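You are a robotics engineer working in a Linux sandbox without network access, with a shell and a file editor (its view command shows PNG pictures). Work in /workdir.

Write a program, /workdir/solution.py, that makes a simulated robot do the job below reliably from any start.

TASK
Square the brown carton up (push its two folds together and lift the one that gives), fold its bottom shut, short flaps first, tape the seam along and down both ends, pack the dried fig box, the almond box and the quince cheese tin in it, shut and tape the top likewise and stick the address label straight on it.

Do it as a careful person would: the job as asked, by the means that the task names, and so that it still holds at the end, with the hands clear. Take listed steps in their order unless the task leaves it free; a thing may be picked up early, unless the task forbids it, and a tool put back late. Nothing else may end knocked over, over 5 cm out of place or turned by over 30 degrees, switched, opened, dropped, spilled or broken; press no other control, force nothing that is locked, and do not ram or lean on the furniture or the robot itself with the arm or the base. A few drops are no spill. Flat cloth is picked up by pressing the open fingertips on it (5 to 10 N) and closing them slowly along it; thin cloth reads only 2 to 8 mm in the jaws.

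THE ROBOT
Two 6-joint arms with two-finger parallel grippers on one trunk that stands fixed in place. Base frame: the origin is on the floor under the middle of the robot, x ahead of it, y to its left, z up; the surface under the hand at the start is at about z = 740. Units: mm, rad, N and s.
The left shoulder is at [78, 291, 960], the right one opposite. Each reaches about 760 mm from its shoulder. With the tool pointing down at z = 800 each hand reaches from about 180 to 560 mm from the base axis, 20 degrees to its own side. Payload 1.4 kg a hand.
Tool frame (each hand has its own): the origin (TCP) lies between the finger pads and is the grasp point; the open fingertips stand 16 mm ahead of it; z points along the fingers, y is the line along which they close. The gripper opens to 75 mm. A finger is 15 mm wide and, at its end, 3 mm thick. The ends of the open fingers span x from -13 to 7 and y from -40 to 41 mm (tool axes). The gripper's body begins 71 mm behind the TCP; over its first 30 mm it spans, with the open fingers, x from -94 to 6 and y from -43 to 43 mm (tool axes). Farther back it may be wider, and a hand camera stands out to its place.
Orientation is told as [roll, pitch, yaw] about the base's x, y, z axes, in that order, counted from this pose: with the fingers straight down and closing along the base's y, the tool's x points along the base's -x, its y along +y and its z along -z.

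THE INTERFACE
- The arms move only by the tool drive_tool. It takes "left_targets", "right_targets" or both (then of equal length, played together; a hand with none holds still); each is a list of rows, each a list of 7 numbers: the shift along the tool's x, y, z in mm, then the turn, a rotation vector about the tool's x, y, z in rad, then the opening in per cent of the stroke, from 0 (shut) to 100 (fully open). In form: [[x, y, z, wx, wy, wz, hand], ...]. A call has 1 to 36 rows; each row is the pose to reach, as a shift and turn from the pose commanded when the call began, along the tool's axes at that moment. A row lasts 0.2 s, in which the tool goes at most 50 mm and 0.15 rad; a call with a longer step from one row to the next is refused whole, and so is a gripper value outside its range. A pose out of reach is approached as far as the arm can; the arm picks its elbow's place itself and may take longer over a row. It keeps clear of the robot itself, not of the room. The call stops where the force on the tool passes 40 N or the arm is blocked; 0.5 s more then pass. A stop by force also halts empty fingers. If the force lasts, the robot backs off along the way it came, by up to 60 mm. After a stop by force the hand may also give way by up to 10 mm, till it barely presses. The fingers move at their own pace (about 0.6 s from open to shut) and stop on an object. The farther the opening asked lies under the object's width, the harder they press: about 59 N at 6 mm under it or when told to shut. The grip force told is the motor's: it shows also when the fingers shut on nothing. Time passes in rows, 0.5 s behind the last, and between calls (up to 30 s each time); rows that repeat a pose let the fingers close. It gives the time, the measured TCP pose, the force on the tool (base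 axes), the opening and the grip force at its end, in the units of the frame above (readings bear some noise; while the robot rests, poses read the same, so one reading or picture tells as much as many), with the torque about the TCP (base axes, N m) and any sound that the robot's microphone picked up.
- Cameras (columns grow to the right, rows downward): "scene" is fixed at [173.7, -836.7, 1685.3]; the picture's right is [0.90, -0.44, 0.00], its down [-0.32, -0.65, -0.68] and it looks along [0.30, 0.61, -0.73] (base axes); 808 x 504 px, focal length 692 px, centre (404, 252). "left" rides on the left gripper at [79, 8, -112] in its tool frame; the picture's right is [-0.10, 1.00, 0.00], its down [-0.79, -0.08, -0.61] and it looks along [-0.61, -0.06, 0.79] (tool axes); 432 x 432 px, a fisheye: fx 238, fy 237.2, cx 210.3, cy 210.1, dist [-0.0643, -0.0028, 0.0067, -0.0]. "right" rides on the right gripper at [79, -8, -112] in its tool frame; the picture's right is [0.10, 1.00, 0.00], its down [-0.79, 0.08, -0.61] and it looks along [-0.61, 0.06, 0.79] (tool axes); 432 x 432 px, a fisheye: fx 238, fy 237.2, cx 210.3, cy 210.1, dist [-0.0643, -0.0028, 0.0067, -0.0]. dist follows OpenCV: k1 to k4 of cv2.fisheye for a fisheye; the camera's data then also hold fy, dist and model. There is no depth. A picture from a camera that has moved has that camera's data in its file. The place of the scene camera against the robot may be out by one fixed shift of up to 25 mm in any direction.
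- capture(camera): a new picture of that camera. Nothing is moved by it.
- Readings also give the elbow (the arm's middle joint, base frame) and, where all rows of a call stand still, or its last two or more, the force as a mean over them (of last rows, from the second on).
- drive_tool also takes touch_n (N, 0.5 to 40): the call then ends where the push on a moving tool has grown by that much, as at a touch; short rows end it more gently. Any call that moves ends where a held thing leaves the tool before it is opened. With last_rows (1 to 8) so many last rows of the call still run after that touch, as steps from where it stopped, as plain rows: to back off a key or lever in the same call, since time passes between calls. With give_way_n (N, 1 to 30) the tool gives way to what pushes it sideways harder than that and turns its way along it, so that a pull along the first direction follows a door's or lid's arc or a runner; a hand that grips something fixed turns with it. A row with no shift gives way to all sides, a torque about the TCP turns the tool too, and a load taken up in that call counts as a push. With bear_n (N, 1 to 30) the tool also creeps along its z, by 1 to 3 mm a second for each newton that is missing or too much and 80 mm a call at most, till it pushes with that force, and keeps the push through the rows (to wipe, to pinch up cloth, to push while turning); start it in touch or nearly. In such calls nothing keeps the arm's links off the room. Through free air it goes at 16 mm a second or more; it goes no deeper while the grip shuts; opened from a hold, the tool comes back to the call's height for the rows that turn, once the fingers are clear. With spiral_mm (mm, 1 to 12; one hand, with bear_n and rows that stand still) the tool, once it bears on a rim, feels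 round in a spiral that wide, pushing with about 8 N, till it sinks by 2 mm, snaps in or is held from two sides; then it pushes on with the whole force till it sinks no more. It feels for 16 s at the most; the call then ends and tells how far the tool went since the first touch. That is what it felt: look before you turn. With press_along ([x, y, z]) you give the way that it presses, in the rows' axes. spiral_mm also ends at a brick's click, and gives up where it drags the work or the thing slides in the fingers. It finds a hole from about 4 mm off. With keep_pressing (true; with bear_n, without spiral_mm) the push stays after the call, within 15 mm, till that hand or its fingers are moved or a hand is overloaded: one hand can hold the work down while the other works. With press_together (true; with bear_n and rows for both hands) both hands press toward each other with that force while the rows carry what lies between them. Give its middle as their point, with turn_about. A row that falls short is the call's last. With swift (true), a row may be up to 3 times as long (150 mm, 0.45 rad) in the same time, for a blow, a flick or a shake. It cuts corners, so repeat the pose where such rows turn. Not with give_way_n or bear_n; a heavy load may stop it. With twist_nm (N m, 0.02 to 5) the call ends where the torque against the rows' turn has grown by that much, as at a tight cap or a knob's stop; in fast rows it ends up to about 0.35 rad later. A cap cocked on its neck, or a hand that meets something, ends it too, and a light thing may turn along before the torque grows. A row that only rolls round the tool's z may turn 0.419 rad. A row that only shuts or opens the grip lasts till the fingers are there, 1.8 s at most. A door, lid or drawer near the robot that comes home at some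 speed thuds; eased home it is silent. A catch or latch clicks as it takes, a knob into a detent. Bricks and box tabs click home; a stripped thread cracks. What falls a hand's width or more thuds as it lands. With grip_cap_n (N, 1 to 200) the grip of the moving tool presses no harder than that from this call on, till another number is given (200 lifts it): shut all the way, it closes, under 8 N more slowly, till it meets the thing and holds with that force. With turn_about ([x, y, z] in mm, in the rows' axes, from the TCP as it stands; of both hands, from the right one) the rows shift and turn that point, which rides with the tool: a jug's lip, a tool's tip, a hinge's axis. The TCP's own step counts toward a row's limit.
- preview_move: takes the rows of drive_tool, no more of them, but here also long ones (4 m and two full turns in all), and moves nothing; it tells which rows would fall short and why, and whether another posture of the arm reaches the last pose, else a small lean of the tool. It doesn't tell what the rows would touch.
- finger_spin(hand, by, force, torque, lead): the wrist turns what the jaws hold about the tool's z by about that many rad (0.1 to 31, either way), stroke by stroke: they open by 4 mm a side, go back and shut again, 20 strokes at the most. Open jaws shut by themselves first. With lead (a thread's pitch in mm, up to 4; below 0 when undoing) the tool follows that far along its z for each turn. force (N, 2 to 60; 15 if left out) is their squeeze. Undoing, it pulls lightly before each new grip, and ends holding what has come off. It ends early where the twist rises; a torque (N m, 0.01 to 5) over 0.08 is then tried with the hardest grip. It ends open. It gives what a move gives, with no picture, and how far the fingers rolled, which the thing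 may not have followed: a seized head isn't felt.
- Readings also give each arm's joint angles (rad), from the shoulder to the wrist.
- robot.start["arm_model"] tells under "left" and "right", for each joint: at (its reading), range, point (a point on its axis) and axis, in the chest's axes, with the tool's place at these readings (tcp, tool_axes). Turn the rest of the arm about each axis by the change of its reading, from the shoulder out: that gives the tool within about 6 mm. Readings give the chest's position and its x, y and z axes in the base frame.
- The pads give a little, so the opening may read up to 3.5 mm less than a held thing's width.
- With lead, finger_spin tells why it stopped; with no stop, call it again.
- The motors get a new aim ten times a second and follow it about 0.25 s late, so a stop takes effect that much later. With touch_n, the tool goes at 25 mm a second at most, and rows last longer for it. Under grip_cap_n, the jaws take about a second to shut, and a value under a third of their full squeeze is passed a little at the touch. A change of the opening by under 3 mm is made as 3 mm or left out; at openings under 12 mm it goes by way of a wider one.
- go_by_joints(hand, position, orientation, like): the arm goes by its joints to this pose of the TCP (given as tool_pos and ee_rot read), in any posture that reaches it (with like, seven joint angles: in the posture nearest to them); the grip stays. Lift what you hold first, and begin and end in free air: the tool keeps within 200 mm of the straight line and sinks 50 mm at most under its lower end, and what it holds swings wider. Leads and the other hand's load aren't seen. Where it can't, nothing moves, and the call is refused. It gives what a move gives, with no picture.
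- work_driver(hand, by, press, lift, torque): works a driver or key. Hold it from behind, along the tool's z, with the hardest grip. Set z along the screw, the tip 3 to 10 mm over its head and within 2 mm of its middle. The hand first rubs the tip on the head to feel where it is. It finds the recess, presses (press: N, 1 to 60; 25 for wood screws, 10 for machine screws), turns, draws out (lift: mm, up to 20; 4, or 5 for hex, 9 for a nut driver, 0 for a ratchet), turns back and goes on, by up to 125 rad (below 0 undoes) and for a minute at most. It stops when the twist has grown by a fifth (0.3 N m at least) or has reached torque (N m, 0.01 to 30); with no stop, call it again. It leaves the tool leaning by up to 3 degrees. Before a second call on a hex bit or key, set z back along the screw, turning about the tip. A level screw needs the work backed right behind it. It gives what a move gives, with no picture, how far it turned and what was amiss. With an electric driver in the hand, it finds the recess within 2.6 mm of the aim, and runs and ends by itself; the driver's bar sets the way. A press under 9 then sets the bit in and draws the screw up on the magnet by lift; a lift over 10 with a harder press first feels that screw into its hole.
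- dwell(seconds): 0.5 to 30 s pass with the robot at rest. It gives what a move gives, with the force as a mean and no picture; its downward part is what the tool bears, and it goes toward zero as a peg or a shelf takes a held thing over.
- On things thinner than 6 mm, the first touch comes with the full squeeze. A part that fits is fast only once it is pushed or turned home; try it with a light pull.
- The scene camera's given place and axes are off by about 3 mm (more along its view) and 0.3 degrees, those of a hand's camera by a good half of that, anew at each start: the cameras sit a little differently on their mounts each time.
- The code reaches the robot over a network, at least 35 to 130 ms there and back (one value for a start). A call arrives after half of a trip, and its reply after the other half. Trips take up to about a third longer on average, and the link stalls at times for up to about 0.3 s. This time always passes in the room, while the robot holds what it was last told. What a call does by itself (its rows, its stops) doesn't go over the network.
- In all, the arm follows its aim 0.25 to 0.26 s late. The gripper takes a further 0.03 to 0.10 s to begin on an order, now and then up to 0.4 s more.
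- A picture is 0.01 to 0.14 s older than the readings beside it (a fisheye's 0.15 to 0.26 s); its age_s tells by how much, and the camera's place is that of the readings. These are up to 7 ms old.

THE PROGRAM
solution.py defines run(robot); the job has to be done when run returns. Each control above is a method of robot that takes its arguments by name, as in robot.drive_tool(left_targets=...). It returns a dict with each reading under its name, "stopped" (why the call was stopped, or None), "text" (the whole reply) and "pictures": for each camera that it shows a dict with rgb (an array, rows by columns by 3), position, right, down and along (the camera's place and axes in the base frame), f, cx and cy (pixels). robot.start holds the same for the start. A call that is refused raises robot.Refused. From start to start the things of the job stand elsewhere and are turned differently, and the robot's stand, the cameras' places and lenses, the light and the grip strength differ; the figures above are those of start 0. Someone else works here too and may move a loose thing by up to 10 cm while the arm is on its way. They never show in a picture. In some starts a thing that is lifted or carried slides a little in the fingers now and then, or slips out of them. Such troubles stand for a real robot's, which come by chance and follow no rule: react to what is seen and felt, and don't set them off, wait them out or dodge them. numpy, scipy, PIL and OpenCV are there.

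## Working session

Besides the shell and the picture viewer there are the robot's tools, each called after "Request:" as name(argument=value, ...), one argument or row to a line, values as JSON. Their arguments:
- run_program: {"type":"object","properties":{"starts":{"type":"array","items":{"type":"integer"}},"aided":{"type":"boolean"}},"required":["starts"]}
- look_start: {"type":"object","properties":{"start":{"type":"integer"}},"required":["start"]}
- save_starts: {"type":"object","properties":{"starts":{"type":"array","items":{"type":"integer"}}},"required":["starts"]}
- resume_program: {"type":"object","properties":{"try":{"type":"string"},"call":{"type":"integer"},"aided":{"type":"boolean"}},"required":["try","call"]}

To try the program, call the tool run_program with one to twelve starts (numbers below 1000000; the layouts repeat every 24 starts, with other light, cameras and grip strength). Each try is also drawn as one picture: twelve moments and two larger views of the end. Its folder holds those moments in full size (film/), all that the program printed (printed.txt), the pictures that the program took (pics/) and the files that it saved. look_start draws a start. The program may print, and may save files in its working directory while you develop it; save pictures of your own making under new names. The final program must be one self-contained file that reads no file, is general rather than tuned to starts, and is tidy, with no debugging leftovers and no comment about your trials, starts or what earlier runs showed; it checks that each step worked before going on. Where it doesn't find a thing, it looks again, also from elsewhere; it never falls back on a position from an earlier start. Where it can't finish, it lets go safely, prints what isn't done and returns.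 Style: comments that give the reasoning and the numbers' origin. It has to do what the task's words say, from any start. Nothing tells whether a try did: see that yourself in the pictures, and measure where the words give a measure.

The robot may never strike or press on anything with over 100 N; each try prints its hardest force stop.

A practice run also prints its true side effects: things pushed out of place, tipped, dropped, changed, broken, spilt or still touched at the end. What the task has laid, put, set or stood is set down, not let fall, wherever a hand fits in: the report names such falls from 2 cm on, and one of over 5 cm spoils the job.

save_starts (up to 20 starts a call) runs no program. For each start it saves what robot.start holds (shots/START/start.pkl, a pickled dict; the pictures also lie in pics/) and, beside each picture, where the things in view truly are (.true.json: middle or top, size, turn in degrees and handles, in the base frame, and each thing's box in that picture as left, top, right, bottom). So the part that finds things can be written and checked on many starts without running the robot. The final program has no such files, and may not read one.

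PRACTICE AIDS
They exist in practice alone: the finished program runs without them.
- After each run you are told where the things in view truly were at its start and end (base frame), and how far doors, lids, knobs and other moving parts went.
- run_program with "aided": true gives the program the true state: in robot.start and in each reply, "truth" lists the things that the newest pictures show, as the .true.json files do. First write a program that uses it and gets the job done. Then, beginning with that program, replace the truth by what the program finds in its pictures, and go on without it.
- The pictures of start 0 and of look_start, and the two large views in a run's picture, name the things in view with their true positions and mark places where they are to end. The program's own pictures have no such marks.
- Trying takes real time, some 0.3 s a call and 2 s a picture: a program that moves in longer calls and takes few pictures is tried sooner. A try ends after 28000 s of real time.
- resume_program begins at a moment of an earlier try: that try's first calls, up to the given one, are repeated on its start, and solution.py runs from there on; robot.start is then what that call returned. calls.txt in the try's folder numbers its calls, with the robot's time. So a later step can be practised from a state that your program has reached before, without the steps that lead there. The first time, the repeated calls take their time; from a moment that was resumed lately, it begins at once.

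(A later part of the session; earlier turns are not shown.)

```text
truly, at the start (base frame, mm): brown carton middle [393.0, -6.0, 742.0], turned -105.0 degrees; dried fig box middle [434.0, 231.0, 758.0], turned 115.0 degrees; brown carton inside top [345.0, 7.0, 818.0], turned -105.0 degrees; almond box middle [365.0, 349.0, 757.0], turned 23.0 degrees; quince cheese tin middle [297.0, -309.0, 762.0], turned -113.0 degrees; address label middle [572.0, 267.0, 815.0], turned -70.0 degrees; brown carton back wall middle [355.0, -151.0, 751.0], turned to 178.0 degrees (shut 90.0, open 0.0); brown carton back bottom flap middle [264.0, -127.0, 751.0], turned to 0.0 degrees (shut 90.0, open 0.0); brown carton front bottom flap middle [302.0, 18.0, 742.0], turned to 0.0 degrees (shut 90.0, open 0.0); brown carton back top flap middle [446.0, -175.0, 751.0], turned to 0.0 degrees (shut 90.0, open 0.0); brown carton left wall middle [401.0, 23.0, 748.0], turned to 2.0 degrees (shut 90.0, open 0.0); brown carton left bottom flap middle [314.0, 46.0, 748.0], turned to 0.0 degrees (shut 90.0, open 0.0); brown carton front top flap middle [484.0, -30.0, 742.0], turned to 0.0 degrees (shut 90.0, open 0.0); brown carton left top flap middle [488.0, 0.0, 748.0], turned to 0.0 degrees (shut 90.0, open 0.0); red tape gun middle [504.0, -376.0, 769.0], turned -4.0 degrees; label feeder middle [596.0, 276.0, 777.0], turned -70.0 degrees
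truly, at the end (base frame, mm): brown carton middle [545.0, -95.0, 797.0], turned -86.0 degrees; address label middle [500.0, -100.0, 855.0], turned -177.0 degrees; brown carton right wall middle [476.0, -210.0, 797.0], turned to 87.4 degrees (shut 90.0, open 0.0); brown carton back top flap middle [431.0, -110.0, 853.0], turned to 90.2 degrees (shut 90.0, open 0.0); brown carton back wall middle [393.0, -112.0, 797.0], turned to 92.6 degrees (shut 90.0, open 0.0); red tape gun middle [500.0, -377.0, 769.0], turned -4.0 degrees; brown carton front top flap middle [507.0, -98.0, 853.0], turned to 90.3 degrees (shut 90.0, open 0.0); brown carton left top flap middle [465.0, -35.0, 847.0], turned to 93.0 degrees (shut 90.0, open 0.0); label feeder middle [596.0, 276.0, 777.0], turned -70.0 degrees; brown carton left wall middle [461.0, 3.0, 797.0], turned to 87.4 degrees (shut 90.0, open 0.0)
truly, parts that move: brown carton back wall turns from 90 (shut) to 0 (open) degrees: 178 at the start, 45.1 to 178 on the way, 92.6 at the end; brown carton back bottom flap turns from 90 (shut) to 0 (open) degrees: 0 at the start, -18.8 to 90.4 on the way, 90 at the end; brown carton front bottom flap turns from 90 (shut) to 0 (open) degrees: 0 at the start, -1.9 to 90.4 on the way, 90 at the end; brown carton back top flap turns from 90 (shut) to 0 (open) degrees: 0 at the start, -0.9 to 90.4 on the way, 90.2 at the end; brown carton left wall turns from 90 (shut) to 0 (open) degrees: 2 at the start, 2 to 134.9 on the way, 87.4 at the end; brown carton left bottom flap turns from 90 (shut) to 0 (open) degrees: 0 at the start, 0 to 155.2 on the way, 89.7 at the end; brown carton front top flap turns from 90 (shut) to 0 (open) degrees: 0 at the start, -2 to 90.4 on the way, 90.3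 at the end; brown carton left top flap turns from 90 (shut) to 0 (open) degrees: 0 at the start, 0 to 153.2 on the way, 93 at the end
The parcel is packed, taped and labelled.

start 221: the program ran to its end; ended at 1540 s after 671 calls; force stops 0; side effects: none; picture: runs/090_start221/film.png
truly, at the start (base frame, mm): brown carton middle [493.0, -60.0, 742.0], turned -59.0 degrees; dried fig box middle [426.0, 212.0, 758.0], turned -62.0 degrees; brown carton inside top [451.0, -86.0, 818.0], turned -59.0 degrees; almond box middle [483.0, 339.0, 757.0], turned 179.0 degrees; quince cheese tin middle [409.0, -233.0, 762.0], turned -91.0 degrees; address label middle [651.0, 280.0, 815.0], turned -85.0 degrees; brown carton left bottom flap middle [401.0, -81.0, 748.0], turned to 0.0 degrees (shut 90.0, open 0.0); brown carton front bottom flap middle [413.0, -109.0, 742.0], turned to 0.0 degrees (shut 90.0, open 0.0); brown carton left wall middle [478.0, -34.0, 748.0], turned to 2.0 degrees (shut 90.0, open 0.0); brown carton back bottom flap middle [492.0, -237.0, 751.0], turned to 0.0 degrees (shut 90.0, open 0.0); brown carton left top flap middle [555.0, 12.0, 748.0], turned to 0.0 degrees (shut 90.0, open 0.0); brown carton front top flap middle [574.0, -11.0, 742.0], turned to 0.0 degrees (shut 90.0, open 0.0); brown carton back wall middle [572.0, -188.0, 751.0], turned to 178.0 degrees (shut 90.0, open 0.0); label feeder middle [677.0, 283.0, 777.0], turned -85.0 degrees; brown carton back top flap middle [652.0, -139.0, 751.0], turned to 0.0 degrees (shut 90.0, open 0.0)
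truly, at the end (base frame, mm): brown carton middle [370.0, -129.0, 871.0], turned -94.0 degrees; dried fig box middle [436.0, 235.0, 758.0], turned -10.0 degrees; brown carton inside top [446.0, -135.0, 921.0], turned -94.0 degrees; almond box middle [414.0, 355.0, 757.0], turned 159.0 degrees; quince cheese tin middle [410.0, -413.0, 762.0], turned 52.0 degrees; address label middle [651.0, 280.0, 815.0], turned -85.0 degrees; brown carton right wall middle [438.0, -245.0, 871.0], turned to 87.4 degrees (shut 90.0, open 0.0); brown carton right bottom flap middle [442.0, -207.0, 921.0], turned to 93.3 degrees (shut 90.0, open 0.0); brown carton front bottom flap middle [408.0, -132.0, 927.0], turned to 90.4 degrees (shut 90.0, open 0.0); brown carton right top flap middle [438.0, -245.0, 782.0], turned to 0.0 degrees (shut 90.0, open 0.0); brown carton back bottom flap middle [484.0, -144.0, 927.0], turned to 89.9 degrees (shut 90.0, open 0.0); brown carton front top flap middle [371.0, -129.0, 778.0], turned to 1.4 degrees (shut 90.0, open 0.0); brown carton left bottom flap middle [450.0, -69.0, 921.0], turned to 93.5 degrees (shut 90.0, open 0.0); brown carton back wall middle [522.0, -147.0, 871.0], turned to 92.6 degrees (shut 90.0, open 0.0); brown carton left wall middle [454.0, -32.0, 871.0], turned to 87.4 degrees (shut 90.0, open 0.0); label feeder middle [677.0, 283.0, 777.0], turned -85.0 degrees
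truly, parts that move: brown carton left bottom flap turns from 90 (shut) to 0 (open) degrees: 0 at the start, 0 to 155 on the way, 93.5 at the end; brown carton front bottom flap turns from 90 (shut) to 0 (open) degrees: 0 at the start, -2 to 90.4 on the way, 90.4 at the end; brown carton left wall turns from 90 (shut) to 0 (open) degrees: 2 at the start, 2 to 135 on the way, 87.4 at the end; brown carton back bottom flap turns from 90 (shut) to 0 (open) degrees: 0 at the start, -15.3 to 90.4 on the way, 89.9 at the end; brown carton left top flap turns from 90 (shut) to 0 (open) degrees: 0 at the start, 0 to 0 on the way, 0 at the end; brown carton front top flap turns from 90 (shut) to 0 (open) degrees: 0 at the start, -1.7 to 2 on the way, 1.4 at the end; brown carton back wall turns from 90 (shut) to 0 (open) degrees: 178 at the start, 45 to 178 on the way, 92.6 at the end; brown carton back top flap turns from 90 (shut) to 0 (open) degrees: 0 at the start, -0.2 to 3.7 on the way, 0.3 at the end
Stopped: the tape does not stick.
Not done: tape the bottom; turn the carton over; pack the fig box; pack the almond box; pack the tin; fold the top shut; tape the top; stick the label on

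start 223: the program ran to its end; ended at 1705 s after 756 calls; force stops 0; side effects: none; picture: runs/090_start223/film.png
truly, at the start (base frame, mm): dried fig box middle [354.0, 251.0, 758.0], turned -103.0 degrees; brown carton inside top [377.0, 29.0, 818.0], turned -96.0 degrees; almond box middle [325.0, 393.0, 757.0], turned -41.0 degrees; quince cheese tin middle [342.0, -250.0, 762.0], turned -82.0 degrees; address label middle [542.0, 302.0, 815.0], turned -115.0 degrees; brown carton back bottom flap middle [317.0, -116.0, 751.0], turned to 0.0 degrees (shut 90.0, open 0.0); brown carton front bottom flap middle [333.0, 33.0, 742.0], turned to 0.0 degrees (shut 90.0, open 0.0); brown carton left bottom flap middle [340.0, 63.0, 748.0], turned to 0.0 degrees (shut 90.0, open 0.0); brown carton right bottom flap middle [318.0, -146.0, 744.0], turned to -0.0 degrees (shut 90.0, open 0.0); brown carton back wall middle [411.0, -126.0, 751.0], turned to 178.0 degrees (shut 90.0, open 0.0); brown carton left wall middle [429.0, 54.0, 748.0], turned to 2.0 degrees (shut 90.0, open 0.0); brown carton right wall middle [407.0, -156.0, 744.0], turned to 2.0 degrees (shut 90.0, open 0.0); brown carton back top flap middle [504.0, -135.0, 751.0], turned to 0.0 degrees (shut 90.0, open 0.0); brown carton front top flap middle [519.0, 14.0, 742.0], turned to 0.0 degrees (shut 90.0, open 0.0); brown carton left top flap middle [519.0, 44.0, 748.0], turned to 0.0 degrees (shut 90.0, open 0.0); label feeder middle [565.0, 291.0, 777.0], turned -115.0 degrees
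truly, at the end (base frame, mm): brown carton middle [537.0, -101.0, 797.0], turned -86.0 degrees; address label middle [492.0, -104.0, 855.0], turned -176.0 degrees; brown carton right top flap middle [465.0, -177.0, 848.0], turned to 92.4 degrees (shut 90.0, open 0.0); brown carton right wall middle [468.0, -215.0, 797.0], turned to 88.7 degrees (shut 90.0, open 0.0); brown carton back top flap middle [422.0, -112.0, 853.0], turned to 90.3 degrees (shut 90.0, open 0.0); brown carton back wall middle [384.0, -115.0, 797.0], turned to 91.3 degrees (shut 90.0, open 0.0); brown carton front top flap middle [499.0, -103.0, 853.0], turned to 90.3 degrees (shut 90.0, open 0.0); label feeder middle [565.0, 291.0, 777.0], turned -115.0 degrees; brown carton left top flap middle [456.0, -39.0, 846.0], turned to 94.2 degrees (shut 90.0, open 0.0); red tape gun middle [573.0, -368.0, 769.0], turned 4.0 degrees; brown carton left wall middle [452.0, -1.0, 797.0], turned to 88.7 degrees (shut 90.0, open 0.0)
truly, parts that move: brown carton back bottom flap turns from 90 (shut) to 0 (open) degrees: 0 at the start, -20 to 90.5 on the way, 90 at the end; brown carton front bottom flap turns from 90 (shut) to 0 (open) degrees: 0 at the start, -2.1 to 90.5 on the way, 90 at the end; brown carton left bottom flap turns from 90 (shut) to 0 (open) degrees: 0 at the start, 0 to 152.9 on the way, 89.7 at the end; brown carton right bottom flap turns from 90 (shut) to 0 (open) degrees: -0 at the start, -0 to 154.6 on the way, 89.7 at the end; brown carton back wall turns from 90 (shut) to 0 (open) degrees: 178 at the start, 45.8 to 178 on the way, 91.3 at the end; brown carton left wall turns from 90 (shut) to 0 (open) degrees: 2 at the start, 2 to 134.2 on the way, 88.7 at the end; brown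 carton right wall turns from 90 (shut) to 0 (open) degrees: 2 at the start, 2 to 134.2 on the way, 88.7 at the end; brown carton back top flap turns from 90 (shut) to 0 (open) degrees: 0 at the start, -0.4 to 90.5 on the way, 90.3 at the end
The parcel is packed, taped and labelled.

start 224: the program ran to its end; ended at 1769 s after 801 calls; force stops 0; side effects: none; picture: runs/090_start224/film.png
truly, at the start (base frame, mm): dried fig box middle [466.0, 405.0, 758.0], turned -166.0 degrees; brown carton inside top [440.0, 45.0, 818.0], turned -90.0 degrees; almond box middle [386.0, 232.0, 757.0], turned -84.0 degrees; quince cheese tin middle [385.0, -285.0, 762.0], turned -90.0 degrees; address label middle [595.0, 300.0, 815.0], turned -90.0 degrees; brown carton back bottom flap middle [396.0, -105.0, 751.0], turned to 0.0 degrees (shut 90.0, open 0.0); brown carton right bottom flap middle [400.0, -135.0, 744.0], turned to -0.0 degrees (shut 90.0, open 0.0); brown carton left bottom flap middle [400.0, 75.0, 748.0], turned to 0.0 degrees (shut 90.0, open 0.0); brown carton front bottom flap middle [396.0, 45.0, 742.0], turned to 0.0 degrees (shut 90.0, open 0.0); brown carton back wall middle [490.0, -105.0, 751.0], turned to 178.0 degrees (shut 90.0, open 0.0); brown carton right wall middle [490.0, -135.0, 744.0], turned to 2.0 degrees (shut 90.0, open 0.0); brown carton left wall middle [490.0, 75.0, 748.0], turned to 2.0 degrees (shut 90.0, open 0.0); label feeder middle [621.0, 300.0, 777.0], turned -90.0 degrees; brown carton left top flap middle [580.0, 75.0, 748.0], turned to 0.0 degrees (shut 90.0, open 0.0); brown carton back top flap middle [584.0, -105.0, 751.0], turned to 0.0 degrees (shut 90.0, open 0.0); brown carton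 right top flap middle [580.0, -135.0, 744.0], turned to -0.0 degrees (shut 90.0, open 0.0)
truly, at the end (base frame, mm): address label middle [495.0, -103.0, 855.0], turned -179.0 degrees; brown carton right top flap middle [467.0, -178.0, 848.0], turned to 92.4 degrees (shut 90.0, open 0.0); brown carton right wall middle [469.0, -216.0, 797.0], turned to 87.4 degrees (shut 90.0, open 0.0); brown carton back top flap middle [428.0, -113.0, 853.0], turned to 90.2 degrees (shut 90.0, open 0.0); brown carton back wall middle [390.0, -114.0, 797.0], turned to 92.6 degrees (shut 90.0, open 0.0); red tape gun middle [515.0, -364.0, 769.0], turned 10.0 degrees; brown carton front top flap middle [505.0, -105.0, 853.0], turned to 90.2 degrees (shut 90.0, open 0.0); brown carton left top flap middle [466.0, -40.0, 848.0], turned to 92.2 degrees (shut 90.0, open 0.0); label feeder middle [621.0, 300.0, 777.0], turned -90.0 degrees; brown carton left wall middle [464.0, -2.0, 797.0], turned to 87.4 degrees (shut 90.0, open 0.0)
truly, parts that move: brown carton back bottom flap turns from 90 (shut) to 0 (open) degrees: 0 at the start, -20 to 90.4 on the way, 90 at the end; brown carton right bottom flap turns from 90 (shut) to 0 (open) degrees: -0 at the start, -0.1 to 156.6 on the way, 89.7 at the end; brown carton left bottom flap turns from 90 (shut) to 0 (open) degrees: 0 at the start, 0 to 154.8 on the way, 89.7 at the end; brown carton front bottom flap turns from 90 (shut) to 0 (open) degrees: 0 at the start, -1.4 to 90.4 on the way, 90 at the end; brown carton back wall turns from 90 (shut) to 0 (open) degrees: 178 at the start, 46 to 178 on the way, 92.6 at the end; brown carton right wall turns from 90 (shut) to 0 (open) degrees: 2 at the start, 2 to 134 on the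 way, 87.4 at the end; brown carton left wall turns from 90 (shut) to 0 (open) degrees: 2 at the start, 2 to 134 on the way, 87.4 at the end; brown carton left top flap turns from 90 (shut) to 0 (open) degrees: 0 at the start, -0.1 to 152.4 on the way, 92.2 at the end
The parcel is packed, taped and labelled.

start 225: the program ran to its end; ended at 1808 s after 803 calls; force stops 0; side effects: none; picture: runs/090_start225/film.png
truly, at the start (base frame, mm): dried fig box middle [446.0, 146.0, 758.0], turned 178.0 degrees; brown carton inside top [410.0, -26.0, 818.0], turned -91.0 degrees; almond box middle [586.0, 146.0, 757.0], turned -34.0 degrees; quince cheese tin middle [350.0, -302.0, 762.0], turned -99.0 degrees; address label middle [593.0, 296.0, 815.0], turned -90.0 degrees; brown carton back bottom flap middle [365.0, -175.0, 751.0], turned to 0.0 degrees (shut 90.0, open 0.0); brown carton front bottom flap middle [366.0, -25.0, 742.0], turned to 0.0 degrees (shut 90.0, open 0.0); brown carton left bottom flap middle [370.0, 5.0, 748.0], turned to 0.0 degrees (shut 90.0, open 0.0); brown carton back wall middle [458.0, -176.0, 751.0], turned to 178.0 degrees (shut 90.0, open 0.0); brown carton left wall middle [460.0, 4.0, 748.0], turned to 2.0 degrees (shut 90.0, open 0.0); brown carton right wall middle [458.0, -206.0, 744.0], turned to 2.0 degrees (shut 90.0, open 0.0); brown carton left top flap middle [550.0, 3.0, 748.0], turned to 0.0 degrees (shut 90.0, open 0.0); brown carton back top flap middle [552.0, -177.0, 751.0], turned to 0.0 degrees (shut 90.0, open 0.0); brown carton front top flap middle [554.0, -27.0, 742.0], turned to 0.0 degrees (shut 90.0, open 0.0); brown carton right top flap middle [548.0, -207.0, 744.0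], turned to -0.0 degrees (shut 90.0, open 0.0); label feeder middle [619.0, 296.0, 777.0], turned -90.0 degrees
truly, at the end (base frame, mm): address label middle [494.0, -105.0, 855.0], turned -177.0 degrees; brown carton right wall middle [469.0, -216.0, 797.0], turned to 87.4 degrees (shut 90.0, open 0.0); brown carton back top flap middle [425.0, -115.0, 853.0], turned to 90.1 degrees (shut 90.0, open 0.0); brown carton back wall middle [387.0, -117.0, 797.0], turned to 92.6 degrees (shut 90.0, open 0.0); brown carton front top flap middle [502.0, -104.0, 853.0], turned to 90.2 degrees (shut 90.0, open 0.0); brown carton left top flap middle [461.0, -41.0, 847.0], turned to 93.5 degrees (shut 90.0, open 0.0); red tape gun middle [590.0, -393.0, 769.0], turned 24.0 degrees; label feeder middle [619.0, 296.0, 777.0], turned -90.0 degrees; brown carton left wall middle [457.0, -3.0, 797.0], turned to 87.4 degrees (shut 90.0, open 0.0)
truly, parts that move: brown carton back bottom flap turns from 90 (shut) to 0 (open) degrees: 0 at the start, -20.1 to 90.4 on the way, 90 at the end; brown carton front bottom flap turns from 90 (shut) to 0 (open) degrees: 0 at the start, -1.6 to 90.4 on the way, 90 at the end; brown carton left bottom flap turns from 90 (shut) to 0 (open) degrees: 0 at the start, -0.5 to 153.5 on the way, 89.7 at the end; brown carton back wall turns from 90 (shut) to 0 (open) degrees: 178 at the start, 46.1 to 178 on the way, 92.6 at the end; brown carton left wall turns from 90 (shut) to 0 (open) degrees: 2 at the start, 2 to 133.9 on the way, 87.4 at the end; brown carton right wall turns from 90 (shut) to 0 (open) degrees: 2 at the start, 2 to 133.9 on the way, 87.4 at the end; brown carton left top flap turns from 90 (shut) to 0 (open) degrees: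 0 at the start, 0 to 153.9 on the way, 93.5 at the end; brown carton back top flap turns from 90 (shut) to 0 (open) degrees: 0 at the start, -0.4 to 90.4 on the way, 90.1 at the end
The parcel is packed, taped and labelled.

start 229: the program ran to its end; ended at 1979 s after 865 calls; force stops 0; side effects: none; picture: runs/090_start229/film.png
truly, at the start (base frame, mm): dried fig box middle [456.0, 193.0, 758.0], turned -76.0 degrees; brown carton inside top [524.0, -52.0, 818.0], turned 176.0 degrees; almond box middle [374.0, 364.0, 757.0], turned 57.0 degrees; quince cheese tin middle [321.0, -308.0, 762.0], turned -108.0 degrees; address label middle [583.0, 195.0, 815.0], turned -107.0 degrees; brown carton back top flap middle [365.0, -185.0, 751.0], turned to 0.0 degrees (shut 90.0, open 0.0); brown carton back wall middle [371.0, -92.0, 751.0], turned to 178.0 degrees (shut 90.0, open 0.0); brown carton back bottom flap middle [378.0, 2.0, 751.0], turned to 0.0 degrees (shut 90.0, open 0.0); brown carton front top flap middle [515.0, -195.0, 742.0], turned to 0.0 degrees (shut 90.0, open 0.0); brown carton left top flap middle [545.0, -193.0, 748.0], turned to 0.0 degrees (shut 90.0, open 0.0); brown carton left wall middle [551.0, -104.0, 748.0], turned to 2.0 degrees (shut 90.0, open 0.0); brown carton front bottom flap middle [527.0, -8.0, 742.0], turned to 0.0 degrees (shut 90.0, open 0.0); brown carton left bottom flap middle [557.0, -14.0, 748.0], turned to 0.0 degrees (shut 90.0, open 0.0); label feeder middle [608.0, 187.0, 777.0], turned -107.0 degrees; red tape gun middle [458.0, -453.0, 769.0], turned -14.0 degrees
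truly, at the end (base frame, mm): address label middle [493.0, -102.0, 855.0], turned -178.0 degrees; brown carton right wall middle [465.0, -212.0, 797.0], turned to 87.4 degrees (shut 90.0, open 0.0); brown carton back top flap middle [423.0, -110.0, 853.0], turned to 90.1 degrees (shut 90.0, open 0.0); red tape gun middle [447.0, -456.0, 769.0], turned -15.0 degrees; brown carton back wall middle [385.0, -111.0, 797.0], turned to 92.6 degrees (shut 90.0, open 0.0); brown carton front top flap middle [500.0, -100.0, 853.0], turned to 90.2 degrees (shut 90.0, open 0.0); brown carton left top flap middle [460.0, -36.0, 845.0], turned to 96.5 degrees (shut 90.0, open 0.0); label feeder middle [608.0, 187.0, 777.0], turned -107.0 degrees; brown carton left wall middle [457.0, 2.0, 797.0], turned to 87.4 degrees (shut 90.0, open 0.0)
truly, parts that move: brown carton back top flap turns from 90 (shut) to 0 (open) degrees: 0 at the start, -0.8 to 90.4 on the way, 90.1 at the end; brown carton back wall turns from 90 (shut) to 0 (open) degrees: 178 at the start, 46.7 to 178 on the way, 92.6 at the end; brown carton back bottom flap turns from 90 (shut) to 0 (open) degrees: 0 at the start, -15.6 to 90.4 on the way, 90 at the end; brown carton front top flap turns from 90 (shut) to 0 (open) degrees: 0 at the start, -2.1 to 90.5 on the way, 90.2 at the end; brown carton left top flap turns from 90 (shut) to 0 (open) degrees: 0 at the start, 0 to 159.3 on the way, 96.5 at the end; brown carton left wall turns from 90 (shut) to 0 (open) degrees: 2 at the start, 2 to 133.3 on the way, 87.4 at the end; brown carton front bottom flap turns from 90 (shut) to 0 (open) degrees: 0 at the start, -2.4 to 90.5 on the way, 90 at the end; brown carton left bottom flap turns from 90 (shut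) to 0 (open) degrees: 0 at the start, -1.2 to 156.6 on the way, 89.7 at the end
The parcel is packed, taped and labelled.

start 230: the program ran to its end; ended at 1801 s after 796 calls; force stops 0; side effects: none; picture: runs/090_start230/film.png
truly, at the start (base frame, mm): brown carton middle [452.0, 1.0, 742.0], turned -81.0 degrees; dried fig box middle [506.0, 194.0, 758.0], turned 38.0 degrees; brown carton inside top [403.0, -8.0, 818.0], turned -81.0 degrees; almond box middle [583.0, 325.0, 757.0], turned -32.0 degrees; quince cheese tin middle [422.0, -341.0, 762.0], turned -66.0 degrees; address label middle [737.0, 228.0, 815.0], turned -98.0 degrees; brown carton front bottom flap middle [359.0, -15.0, 742.0], turned to 0.0 degrees (shut 90.0, open 0.0); brown carton back bottom flap middle [384.0, -163.0, 751.0], turned to 0.0 degrees (shut 90.0, open 0.0); brown carton left bottom flap middle [358.0, 16.0, 748.0], turned to 0.0 degrees (shut 90.0, open 0.0); brown carton left wall middle [447.0, 30.0, 748.0], turned to 2.0 degrees (shut 90.0, open 0.0); brown carton back wall middle [476.0, -147.0, 751.0], turned to 178.0 degrees (shut 90.0, open 0.0); brown carton left top flap middle [535.0, 45.0, 748.0], turned to 0.0 degrees (shut 90.0, open 0.0); brown carton front top flap middle [544.0, 16.0, 742.0], turned to 0.0 degrees (shut 90.0, open 0.0); brown carton back top flap middle [569.0, -132.0, 751.0], turned to 0.0 degrees (shut 90.0, open 0.0)
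truly, at the end (base frame, mm): address label middle [498.0, -106.0, 855.0], turned -178.0 degrees; brown carton right wall middle [471.0, -216.0, 797.0], turned to 87.7 degrees (shut 90.0, open 0.0); brown carton back top flap middle [428.0, -114.0, 853.0], turned to 90.2 degrees (shut 90.0, open 0.0); brown carton back wall middle [390.0, -115.0, 797.0], turned to 92.3 degrees (shut 90.0, open 0.0); brown carton front top flap middle [505.0, -104.0, 853.0], turned to 90.2 degrees (shut 90.0, open 0.0); brown carton left top flap middle [465.0, -40.0, 847.0], turned to 93.0 degrees (shut 90.0, open 0.0); red tape gun middle [638.0, -354.0, 769.0], turned 29.0 degrees; brown carton left wall middle [462.0, -2.0, 797.0], turned to 87.7 degrees (shut 90.0, open 0.0)
truly, parts that move: brown carton front bottom flap turns from 90 (shut) to 0 (open) degrees: 0 at the start, -1.9 to 90.4 on the way, 90 at the end; brown carton back bottom flap turns from 90 (shut) to 0 (open) degrees: 0 at the start, -15.1 to 90.4 on the way, 90 at the end; brown carton left bottom flap turns from 90 (shut) to 0 (open) degrees: 0 at the start, -0.4 to 153.8 on the way, 89.7 at the end; brown carton left wall turns from 90 (shut) to 0 (open) degrees: 2 at the start, 2 to 134.8 on the way, 87.7 at the end; brown carton back wall turns from 90 (shut) to 0 (open) degrees: 178 at the start, 45.2 to 178 on the way, 92.3 at the end; brown carton left top flap turns from 90 (shut) to 0 (open) degrees: 0 at the start, 0 to 153.2 on the way, 93 at the end; brown carton front top flap turns from 90 (shut) to 0 (open) degrees: 0 at the start, -1.6 to 90.4 on the way, 90.2 at the end; brown carton back top flap turns from 90 (shut) to 0 (open) degrees: 0 at the start, -0.9 to 90.4 on the way, 90.2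 at the end
The parcel is packed, taped and labelled.

start 235: the program ran to its end; ended at 1881 s after 852 calls; force stops 0; side effects: none; picture: runs/090_start235/film.png
truly, at the start (base frame, mm): brown carton middle [492.0, 22.0, 742.0], turned -108.0 degrees; dried fig box middle [418.0, 212.0, 758.0], turned 166.0 degrees; brown carton inside top [445.0, 37.0, 818.0], turned -108.0 degrees; almond box middle [384.0, 415.0, 757.0], turned -108.0 degrees; quince cheese tin middle [392.0, -241.0, 762.0], turned -82.0 degrees; address label middle [575.0, 279.0, 815.0], turned -104.0 degrees; brown carton back bottom flap middle [358.0, -93.0, 751.0], turned to 0.0 degrees (shut 90.0, open 0.0); brown carton right bottom flap middle [353.0, -123.0, 744.0], turned to -0.0 degrees (shut 90.0, open 0.0); brown carton back wall middle [447.0, -121.0, 751.0], turned to 178.0 degrees (shut 90.0, open 0.0); brown carton right wall middle [438.0, -150.0, 744.0], turned to 2.0 degrees (shut 90.0, open 0.0); brown carton front bottom flap middle [403.0, 50.0, 742.0], turned to 0.0 degrees (shut 90.0, open 0.0); brown carton left bottom flap middle [416.0, 78.0, 748.0], turned to 0.0 degrees (shut 90.0, open 0.0); brown carton left wall middle [502.0, 51.0, 748.0], turned to 2.0 degrees (shut 90.0, open 0.0); brown carton back top flap middle [537.0, -149.0, 751.0], turned to 0.0 degrees (shut 90.0, open 0.0); brown carton right top flap middle [524.0, -177.0, 744.0], turned to -0.0 degrees (shut 90.0, open 0.0); brown carton front top flap middle [582.0, -6.0, 742.0], turned to 0.0 degrees (shut 90.0, open 0.0)
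truly, at the end (base frame, mm): brown carton middle [546.0, -100.0, 797.0], turned -87.0 degrees; address label middle [501.0, -99.0, 855.0], turned -178.0 degrees; brown carton right top flap middle [472.0, -175.0, 848.0], turned to 92.4 degrees (shut 90.0, open 0.0); brown carton right wall middle [475.0, -213.0, 797.0], turned to 87.8 degrees (shut 90.0, open 0.0); brown carton back top flap middle [431.0, -111.0, 853.0], turned to 90.2 degrees (shut 90.0, open 0.0); brown carton back wall middle [393.0, -113.0, 797.0], turned to 92.2 degrees (shut 90.0, open 0.0); brown carton front top flap middle [508.0, -102.0, 853.0], turned to 90.3 degrees (shut 90.0, open 0.0); red tape gun middle [560.0, -379.0, 769.0], turned 24.0 degrees; brown carton left top flap middle [468.0, -38.0, 845.0], turned to 95.6 degrees (shut 90.0, open 0.0); label feeder middle [601.0, 273.0, 777.0], turned -104.0 degrees; brown carton left wall middle [464.0, 0.0, 797.0], turned to 87.8 degrees (shut 90.0, open 0.0)
truly, parts that move: brown carton back bottom flap turns from 90 (shut) to 0 (open) degrees: 0 at the start, -19.3 to 90.3 on the way, 90 at the end; brown carton right bottom flap turns from 90 (shut) to 0 (open) degrees: -0 at the start, -0 to 155.9 on the way, 89.7 at the end; brown carton back wall turns from 90 (shut) to 0 (open) degrees: 178 at the start, 45.5 to 178 on the way, 92.2 at the end; brown carton right wall turns from 90 (shut) to 0 (open) degrees: 2 at the start, 2 to 134.5 on the way, 87.8 at the end; brown carton front bottom flap turns from 90 (shut) to 0 (open) degrees: 0 at the start, -1.2 to 90.4 on the way, 90 at the end; brown carton left bottom flap turns from 90 (shut) to 0 (open) degrees: 0 at the start, -0.8 to 151.2 on the way, 89.7 at the end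; brown carton left wall turns from 90 (shut) to 0 (open) degrees: 2 at the start, 2 to 134.5 on the way, 87.8 at the end; brown carton back top flap turns from 90 (shut) to 0 (open) degrees: 0 at the start, -1.1 to 90.4 on the way, 90.2 at the end
The parcel is packed, taped and labelled.

start 239: the program ran to its end; ended at 1813 s after 778 calls; force stops 0; side effects: none; picture: runs/090_start239/film.png
truly, at the start (base frame, mm): brown carton middle [435.0, 8.0, 742.0], turned -69.0 degrees; dried fig box middle [345.0, 255.0, 758.0], turned -17.0 degrees; brown carton inside top [388.0, -10.0, 818.0], turned -69.0 degrees; almond box middle [412.0, 348.0, 757.0], turned -170.0 degrees; quince cheese tin middle [339.0, -264.0, 762.0], turned -63.0 degrees; address label middle [559.0, 354.0, 815.0], turned -110.0 degrees; brown carton left bottom flap middle [340.0, 4.0, 748.0], turned to 0.0 degrees (shut 90.0, open 0.0); brown carton front bottom flap middle [347.0, -25.0, 742.0], turned to 0.0 degrees (shut 90.0, open 0.0); brown carton back bottom flap middle [400.0, -165.0, 751.0], turned to 0.0 degrees (shut 90.0, open 0.0); brown carton left wall middle [424.0, 36.0, 748.0], turned to 2.0 degrees (shut 90.0, open 0.0); brown carton right bottom flap middle [414.0, -192.0, 744.0], turned to -0.0 degrees (shut 90.0, open 0.0); brown carton back wall middle [487.0, -132.0, 751.0], turned to 178.0 degrees (shut 90.0, open 0.0); brown carton right wall middle [498.0, -161.0, 744.0], turned to 2.0 degrees (shut 90.0, open 0.0); brown carton left top flap middle [508.0, 68.0, 748.0], turned to 0.0 degrees (shut 90.0, open 0.0); brown carton front top flap middle [523.0, 41.0, 742.0], turned to 0.0 degrees (shut 90.0, open 0.0); brown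 carton back top flap middle [575.0, -99.0, 751.0], turned to 0.0 degrees (shut 90.0, open 0.0)
truly, at the end (base frame, mm): address label middle [500.0, -108.0, 855.0], turned -178.0 degrees; brown carton right top flap middle [467.0, -184.0, 848.0], turned to 91.7 degrees (shut 90.0, open 0.0); brown carton right wall middle [470.0, -222.0, 797.0], turned to 88.2 degrees (shut 90.0, open 0.0); brown carton back top flap middle [427.0, -120.0, 853.0], turned to 90.2 degrees (shut 90.0, open 0.0); red tape gun middle [449.0, -414.0, 769.0], turned 2.0 degrees; brown carton back wall middle [389.0, -121.0, 797.0], turned to 91.8 degrees (shut 90.0, open 0.0); brown carton front top flap middle [504.0, -112.0, 853.0], turned to 90.2 degrees (shut 90.0, open 0.0); label feeder middle [583.0, 345.0, 777.0], turned -110.0 degrees
truly, parts that move: brown carton left bottom flap turns from 90 (shut) to 0 (open) degrees: 0 at the start, -0.4 to 155 on the way, 89.7 at the end; brown carton front bottom flap turns from 90 (shut) to 0 (open) degrees: 0 at the start, -1.4 to 90.5 on the way, 90 at the end; brown carton back bottom flap turns from 90 (shut) to 0 (open) degrees: 0 at the start, -17.5 to 90.4 on the way, 90 at the end; brown carton left wall turns from 90 (shut) to 0 (open) degrees: 2 at the start, 2 to 134.5 on the way, 88.2 at the end; brown carton right bottom flap turns from 90 (shut) to 0 (open) degrees: -0 at the start, -0 to 151.6 on the way, 89.7 at the end; brown carton back wall turns from 90 (shut) to 0 (open) degrees: 178 at the start, 45.5 to 178 on the way, 91.8 at the end; brown carton right wall turns from 90 (shut) to 0 (open) degrees: 2 at the start, 2 to 134.5 on the way, 88.2 at the end; brown carton left top flap turns from 90 (shut)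 to 0 (open) degrees: 0 at the start, -0.1 to 155.4 on the way, 94.3 at the end
The parcel is packed, taped and labelled.
```

View /workdir/runs/090_start221/film.png

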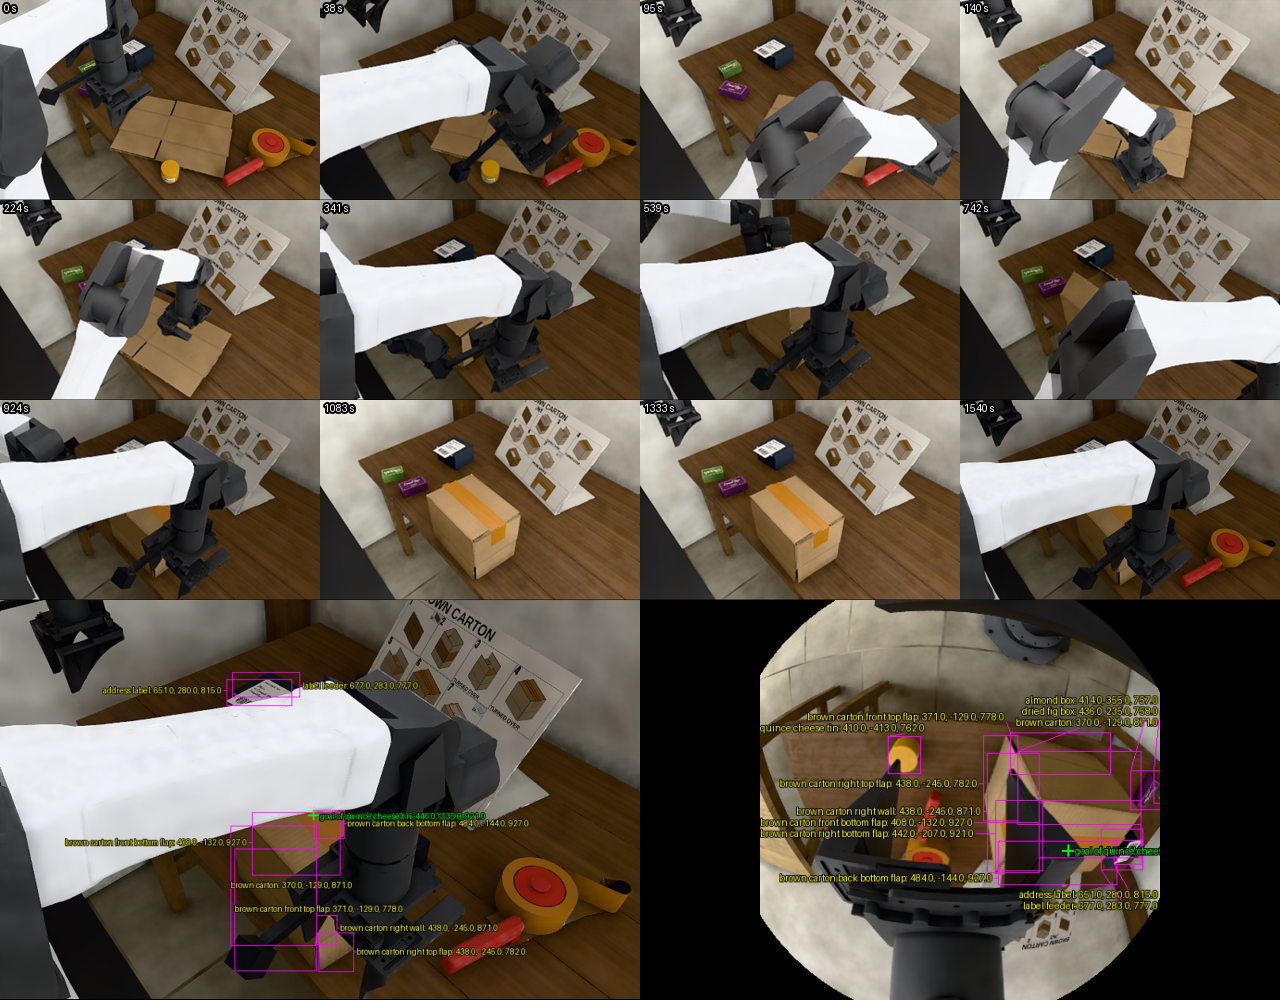

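```bash
cd /workdir && mkdir -p old && cp solution.py old/final_090.py && cat src/i_tape.py; ls runs/090_start221 runs/090_start221/pics | head -20; ls runs/090_start221/pics | wc -l
```

```text
# ---------------------------------------------------------------- the tape gun

# The gun's frame, measured in the pictures: origin in the roll's hub, x to its front, z up as it lies on its side.
ROLLER, ROLLER_RADIUS = vec(107, -63.5, 0), 12.5
HANDLE_Y, HANDLE_WIDTH = -27.5, 22.0
ROLL = joined(ring(55.1, 25, 90), ring(38.6, 25, 90))
GUN_BALLS = np.array([(28 * np.cos(a), 28 * np.sin(a), 0, 30) for a in np.arange(7) * 2 * np.pi / 7]
                     + [(x, HANDLE_Y, 0, 17) for x in (-70, -100, -125, -150, -175)]
                     + [(x, -52, z, 15) for x in (55, 80, 105) for z in (-14, 14)])


def gun_grip(along, lean, camera, tilt=0.0):
    """The hand's pose in that frame, across the handle; camera is 1 toward the gun's front and -1 toward its rear.

    A hand that is tilted about the handle grips higher, so that its lower finger stays off the table.
    """
    return vec(along, HANDLE_Y, 30 * abs(tilt) - 6), Rx(tilt) @ axes(vec(np.sin(lean), 0, -np.cos(lean)), camera * X)


# The wrist only rolls far enough for taping with its camera toward the gun's front, and only reaches a gun that
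# points away from the robot with the camera toward its rear. So the gun is parked crosswise and taken anew there.
WORK = gun_grip(-80, -12 * DEG, 1)        # about the grip for taping


def carrying_grip(rig, *places):
    """The grip nearest to the gun's weight that reaches it where it lies, and at these places."""
    holds = [((-95 - along) / 100 + lean / 150, along, lean * DEG, -1)
             for along, lean in product((-95, -110, -125), range(0, 41, 8))]
    options = [(cost + abs(tilt) / 40, gun_grip(*hold, tilt * DEG))
               for (cost, *hold), tilt in product(holds + [(0.2, -80, -12 * DEG, 1)], (0, -8, 8, -16, 16, -24, 24))]
    plan = lambda grip: down_to(rig.things['gun'], grip) + [way for place in places
                                                            for way in down_to(place, aligned(grip))]
    return rig.choose('right', options, plan, rig.room(['gun']), 50, room=5, other=False)[1][0]


@persistent
def park_gun(rig):
    """Lays the gun at the table's right end."""
    put_back(rig, 'right')
    gun, others = rig.things['gun'], rig.room(['gun'])
    grip, options = carrying_grip(rig), []
    for x, y, turn in product(range(360, 561, 25), range(-660, -449, 25), (70, 85, 100)):
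        yaw = heading(vec(x, y, 0) - mount('right')) + turn * DEG
        place = gun.at(vec(x, y, KINDS['gun'].height) - Rz(yaw) @ vec(-90, HANDLE_Y, 0), yaw)
        points = outline([place])
        # It leaves the tin room beside the work zone; only its roll has to be on the table.
        options.append((crowding(points, [WORK_ZONE], 130) + crowding(points, others, 30)
                        + overhang(rig, place.p[None], 80), place))
    place, = rig.choose('right', options, lambda t: down_to(t, aligned(grip)) + down_to(t, WORK), others, 50, room=5,
                        other=False)[1]
    take(rig, 'right', 'gun', grip)
    put(rig, 'right', place)


@persistent
def return_gun(rig):
    """Lays the gun where it lay at first, unless the job was broken off with the tin set aside there."""
    put_back(rig, 'right')
    home = rig.homes['gun']
    if 'tin' in rig.things and crowding(outline([rig.things['tin']]), [home], 3):
        raise GiveUp('the tin stands in the place of the gun')
    take(rig, 'right', 'gun', carrying_grip(rig, home))
    put(rig, 'right', home)
    find(rig, 'right', 'gun')


def fetch_gun(rig, grip):
    """Takes the gun for taping, and anew if it has slid in the hand."""
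    arm = rig.arm['right']
    if has_slid(arm, grip):
        put_back(rig, 'right')
    if not arm.holding:
        reach, clear = rig.judge('right', down_to(rig.things['gun'], grip), rig.room(['gun']), 50, other=False)
        if reach < 0.045 or clear < 1.5:
            park_gun(rig)
        take(rig, 'right', 'gun', grip)


END, TAIL = LONG / 2 + BOARD, 55      # from the middle to the outside of an end wall; the roller's way down it
PRESS = 6.5                           # N on the lid: tape takes hold from 3.5 N on, and the arm's play costs up to 1.5


def roller_at(c, grip, place, tilt, push=NOTHING, turn=NOTHING):
    """The roller's middle at this place (along, across, above) from the lid's middle; tilt leans the handle ahead."""
    middle, S = seam(c)
    front = -Z * np.cos(tilt) - S[0] * np.sin(tilt)
    G = rot(turn) @ np.column_stack([front, np.cross(S[1], front), S[1]])
    return to(middle + place @ S + G @ (grip[0] - ROLLER), G @ grip[1], None, push @ S)


def hold_beside(rig, path):
    """The shut left hand presses on the near long flap, out of the way of the right arm along this path."""
    middle, (along, across, _) = seam(rig.carton)

    def way(at, back, aside, roll, height=0.0, down=0.0):
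        return tip_at(middle + along * at + across * 58 + Z * height, rot(vec(aside, back, 0)) @ Rz(roll) @ DOWN,
                      TIP_END, 0, -down * Z)

    # The tips grip on the lid at leans of up to 32 degrees.
    options = [(np.hypot(back, aside) / 300 + abs(at) / 1000, at, back * DEG, aside * DEG, roll * DEG)
               for at, back, aside, roll in product((-30, -10, 5, 20, 40), range(-28, 1, 7), range(-30, -5, 6),
                                                    (-150, *range(-45, 61, 15)))
               if np.hypot(back, aside) < 33]
    rig.arm['left'].spot = TIP_END
    how = rig.choose('left', options, lambda *o: [way(*o, 25), way(*o, -2, 12)], [], 0, room=22, other=path)[1]
    rig.come('left', way(*how, 25))
    rig.move('left', way(*how, 0), speed=6)
    rig.move('left', way(*how, -2, 12), hold=1)


def lift_left(rig):
    """The left hand lets go of the lid and waits high up, above the right arm's way."""
    rig.move('left', to(push=NOTHING), to(rig.arm['left'].aim[0] + 35 * Z), speed=10)
    rig.travel('left', HIGH)


class Roller:
    """Drives the gun's roller over the carton, and corrects the soft arm in the directions in which it is free."""

    def __init__(self, rig):
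        self.rig, self.arm = rig, rig.arm['right']
        self.shift, self.turn, self.last = np.zeros(3), np.zeros(3), None

    def ways(self, *stages, wall=False):
        """A stage is (along, above, tilt, push along, push up). Tape only sticks while the roller lies within 5
        degrees of flat on the card, so on the walls it follows the carton's skew."""
        turn = self.turn + Z * (self.rig.carton.skew - SQUARE) * wall
        return [roller_at(self.rig.carton, self.arm.grip, vec(t, 0, z) + self.shift, tilt, vec(ahead, 0, up), turn)
                for t, z, tilt, ahead, up in stages]

    def roll(self, free, *stages, speed=5):
        """Returns where the roller got to."""
        rig, wall, self.last = self.rig, not free[0], stages[-1]
        rig.move('right', *self.ways(*stages, wall=wall), speed=speed, turn=0.06, hold=1)
        rig.check_grip('right', 'gun')
        middle, S = seam(rig.carton)
        place = S @ (rig.point('right', self.arm.spot) - middle)
        self.shift = np.clip(self.shift - 0.8 * (place - vec(stages[-1][0], 0, stages[-1][1])) * free, -12, 12)
        self.turn = np.clip(0.3 * self.turn - 0.7 * (rotvec(rig.at('right')[1] @ self.arm.aim[1].T)), -0.08, 0.08)
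        return place


def left_wall(tilt):
    """The stages that bound the roller's way over the left edge and down the wall."""
    r = ROLLER_RADIUS
    return [(END - 14, r, tilt, 1, -5), (END + r + 5, 0, tilt, 0, 0), (END + r - 8, -TAIL, tilt, -5, 0),
            (END + r + 18, -TAIL, tilt, 0, 0)]


def lay_tape(rig, roller):
    """Rolls the tape up the right wall, along the seam and down the left wall."""
    r, roll, on_wall, on_lid, on_edge = ROLLER_RADIUS, roller.roll, (0, 1, 1), (1, 1, 0), (0, 1, 0)
    roll(on_wall, (-END - r - 12, -TAIL, 0, 0, 0), speed=10)
    roll(on_wall, (-END - r - 4, -TAIL, 0, 0, 0))
    # Under a push the readings put the roller 4 mm and 1 mm a newton too far.
    pressed = (-END - r + 9, -TAIL, 0, 5.5, 0)
    roll(on_wall, (-END - r + 2, -TAIL, 0, 0, 0), pressed, pressed, (-END - r + 9, -30, 0, 5.5, 0.7))
    roll(on_wall, (-END - r + 8, -12, 0, 4.5, 0.7))
    # It creeps over the edge with little push, or it would jump ahead by 12 mm for each newton.
    corner = roll(on_wall, (-END - r + 6, -4, 0, 2, 0.7))[0]
    for k in range(8):
        place = roll(on_edge, (corner + 4 * k, min(3 + 4 * k, r + 2), 0, 1.8, 0.3))
        if place[0] > corner + r + 3:
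            break
    roller.shift[2], roller.arm.trim = 0, np.zeros(6)       # these corrections only held for the level hand
    roll(on_lid, (place[0] + 3, r, 0, 1.3, -2.5))
    for t in (35, 55, 80):
        roll(on_lid, (t - END, r, 0, 1, -PRESS))
    lift_left(rig)            # 55 mm of tape hold the flaps
    # The steeper the gun at the left wall, the lower the right arm passes under the left, and the nearer the stand.
    steep, = rig.choose('right', [((85 - tilt) / 40, tilt * DEG) for tilt in range(70, 86, 3)],
                        lambda tilt: roller.ways(*left_wall(tilt), wall=True), list(rig.things.values()), HANDLE_WIDTH,
                        9, False)[1]
    for t, share in ((0, 0.2), (35, 0.45), (65, 0.7), (END - 16, 1)):
        roll(on_lid, (t, r, share * steep, 1, -PRESS))
    hold_beside(rig, roller.ways(*left_wall(steep), wall=True))
    # Tape that is left loose for some 35 mm tears there, so it is pressed right up to the edge.
    roll(on_lid, (END - 7, r, steep, 1, -PRESS))
    height = roll(on_lid, (END - 7, r, steep, 1, -2))[2]
    for k in range(8):
        place = roll(on_edge, (END - 2 + 5 * k, height - min(2 * k, 8), steep, 1, -1.5))
        if place[2] < height - 12 or place[0] > END + r + 9:
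            break
    # It has to be well below the edge before it is pulled in, or it climbs back onto the lid.
    roll(on_wall, (END + min(5 * k - 2, r + 1), -13, steep, 0, -0.3))
    for z, push in ((-22, 1.5), (-30, 4), (-45, 5), (-TAIL, 5)):
        roll(on_wall, (END + r - 3 - push, z, steep, -push, -0.3))


def tear_off(rig, roller):
    """Takes the gun off, wherever it has got to, so that the tape runs over the blade and tears within 100 mm."""
    rig.check_grip('right', 'gun')
    t, z, tilt = roller.last[:3]
    if t > END:
        roller.roll(NOTHING, (END + ROLLER_RADIUS + 12, z, tilt, 0, 0))
        stages = [(END + ROLLER_RADIUS + out, max(up, z + 10), 35 * DEG)
                  for out, up in ((15, -TAIL), (50, -10), (60, 40), (60, 70))]
    else:
        stages = [(t - 25, z + 30, tilt), (max(t - 80, -END - 55), z + 80, tilt / 2)]
    if t > 0:
        lift_left(rig)
    for stage in stages:
        roller.roll(NOTHING, (*stage, 0, 0), speed=12)


def taping_grip(rig):
    """The grip that leaves the arm most room on the roller's way, and its share of the margins.

    At the left wall the arm is nearly straight, and each degree that the gun is turned takes 8 mm of its reach.
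    A hand that leans toward the gun's front gains reach there, and loses it at the right wall.
    """
    r, arm = ROLLER_RADIUS, rig.arm['right']
    stages = [(-END - r - 40, -TAIL, 0, 0, 0), (-END - r + 9, -TAIL, 0, 5.5, 0), *left_wall(78 * DEG)[1:]]

    def plan(grip):
        carry(rig, 'right', 'gun', grip)
        return [roller_at(rig.carton, grip, vec(t, 0, z), tilt, vec(ahead, 0, up), Z * turn)
                for t, z, tilt, ahead, up in stages for turn in (0, rig.carton.skew - SQUARE - 2 * DEG)]

    options = [(abs(lean + 8) / 50, gun_grip(-80, lean * DEG, 1)) for lean in range(-14, 7, 2)]
    rig.arm['right'] = copy(arm)          # a stand-in that takes each grip in turn
    best = rig.choose('right', options, plan, list(rig.things.values()), HANDLE_WIDTH, room=10, other=False)
    rig.arm['right'] = arm
    return best


@persistent
def tape(rig, place):
    """Lays one strip, with the carton at this place if the arm does not reach it where it stands."""
    if taping_grip(rig)[0] < 0.6:
        put_back(rig, 'right')
        (shift_open if rig.carton.flaps[UP, 'far'] < 70 * DEG else slide)(rig, place, 10)
    grip, = taping_grip(rig)[1]
    fetch_gun(rig, grip)
    rig.travel('right', *Roller(rig).ways((-END - ROLLER_RADIUS - 45, -TAIL, 0, 0, 0)))
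    hold_shut(rig)
    rig.come('right', *Roller(rig).ways((-END - ROLLER_RADIUS - 30, -TAIL, 0, 0, 0)))
    measure_grip(rig, 'right')
    if has_slid(rig.arm['right'], grip):
        raise Retry('the gun slides in the hand')
    roller = Roller(rig)
    try:
        lay_tape(rig, roller)
    finally:
        tear_off(rig, roller)


@persistent
def lay_down(rig):
    """Puts the gun down. It is levelled beside the carton first: the direct way swings it out to the table's edge."""
    arm, gun = rig.arm['right'], rig.things['gun']
    if arm.holding:
        options = [(np.hypot(x - 400, y + 400) / 500, on_thing(gun.at(vec(x, y, gun.p[2]), gun.yaw), arm.grip, 190))
                   for x, y in product((400, 440, 480), (-400, -450, -500))]
        share, (way,) = rig.choose('right', options, lambda way: [way], rig.room(), HANDLE_WIDTH, other=False)
        if share > 0.2:
            rig.travel('right', way)
        put(rig, 'right', gun)


@persistent
def taped(rig, tail):
    """Whether tape lies on both flaps all along the seam and `tail` mm down each end.

    Its log(red / blue) exceeds that of the card beside it by 0.5 to 2, but from one side glare may wash it out.
    """
    if UP not in look(rig, 'right').taped:
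        return False
    spots = [(t, 0) for t in range(-96, 97, 12)] + [(end * END, -z) for end in (-1, 1) for z in range(15, tail + 1, 5)]
    covered = np.zeros((2, len(spots)), bool)
    for hand, end in (('right', -1), ('left', 1), ('left', 0)):
        if not covered.all():
            middle, S = seam(rig.carton)
            rig.rest(OTHER[hand])
            picture = view(rig, hand, middle + S[0] * end * 80, vec(end, 1 - abs(end), 0.9) @ S, 260)
            middle, S = seam(refit(picture, rig.carton).carton)
            points = middle + np.array(spots) @ S[::2]
            orange = cv2.GaussianBlur(picture.redness + picture.yellowness, (0, 0), 1.2)
            at = lambda off: orange[picture.pixels(picture.project(points + off * S[1]))]
            facing = np.array([t * end > (-75 if z == 0 else 0) for t, z in spots]) & picture.shows(points)
            covered |= [facing & (at(off) > (at(52) + at(-52)) / 2 + 0.25) for off in (-8, 8)]
    return covered.all()


def seal(rig, place):
    """Tapes the seam, with a second strip over the first where that has not held all the way."""
    for tail in (50, 35, 35, 35):
        tape(rig, place)
        lay_down(rig)
        if taped(rig, tail):
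            return
    raise GiveUp('the tape does not stick')
runs/090_start221:
calls.txt
film
film.png
pics
printed.txt
solution.py

runs/090_start221/pics:
000_left.json
000_left.png
000_right.json
000_right.png
000_scene.json
000_scene.png
005_right.json
005_right.png
008_right.json
008_right.png
012_right.json
186
```

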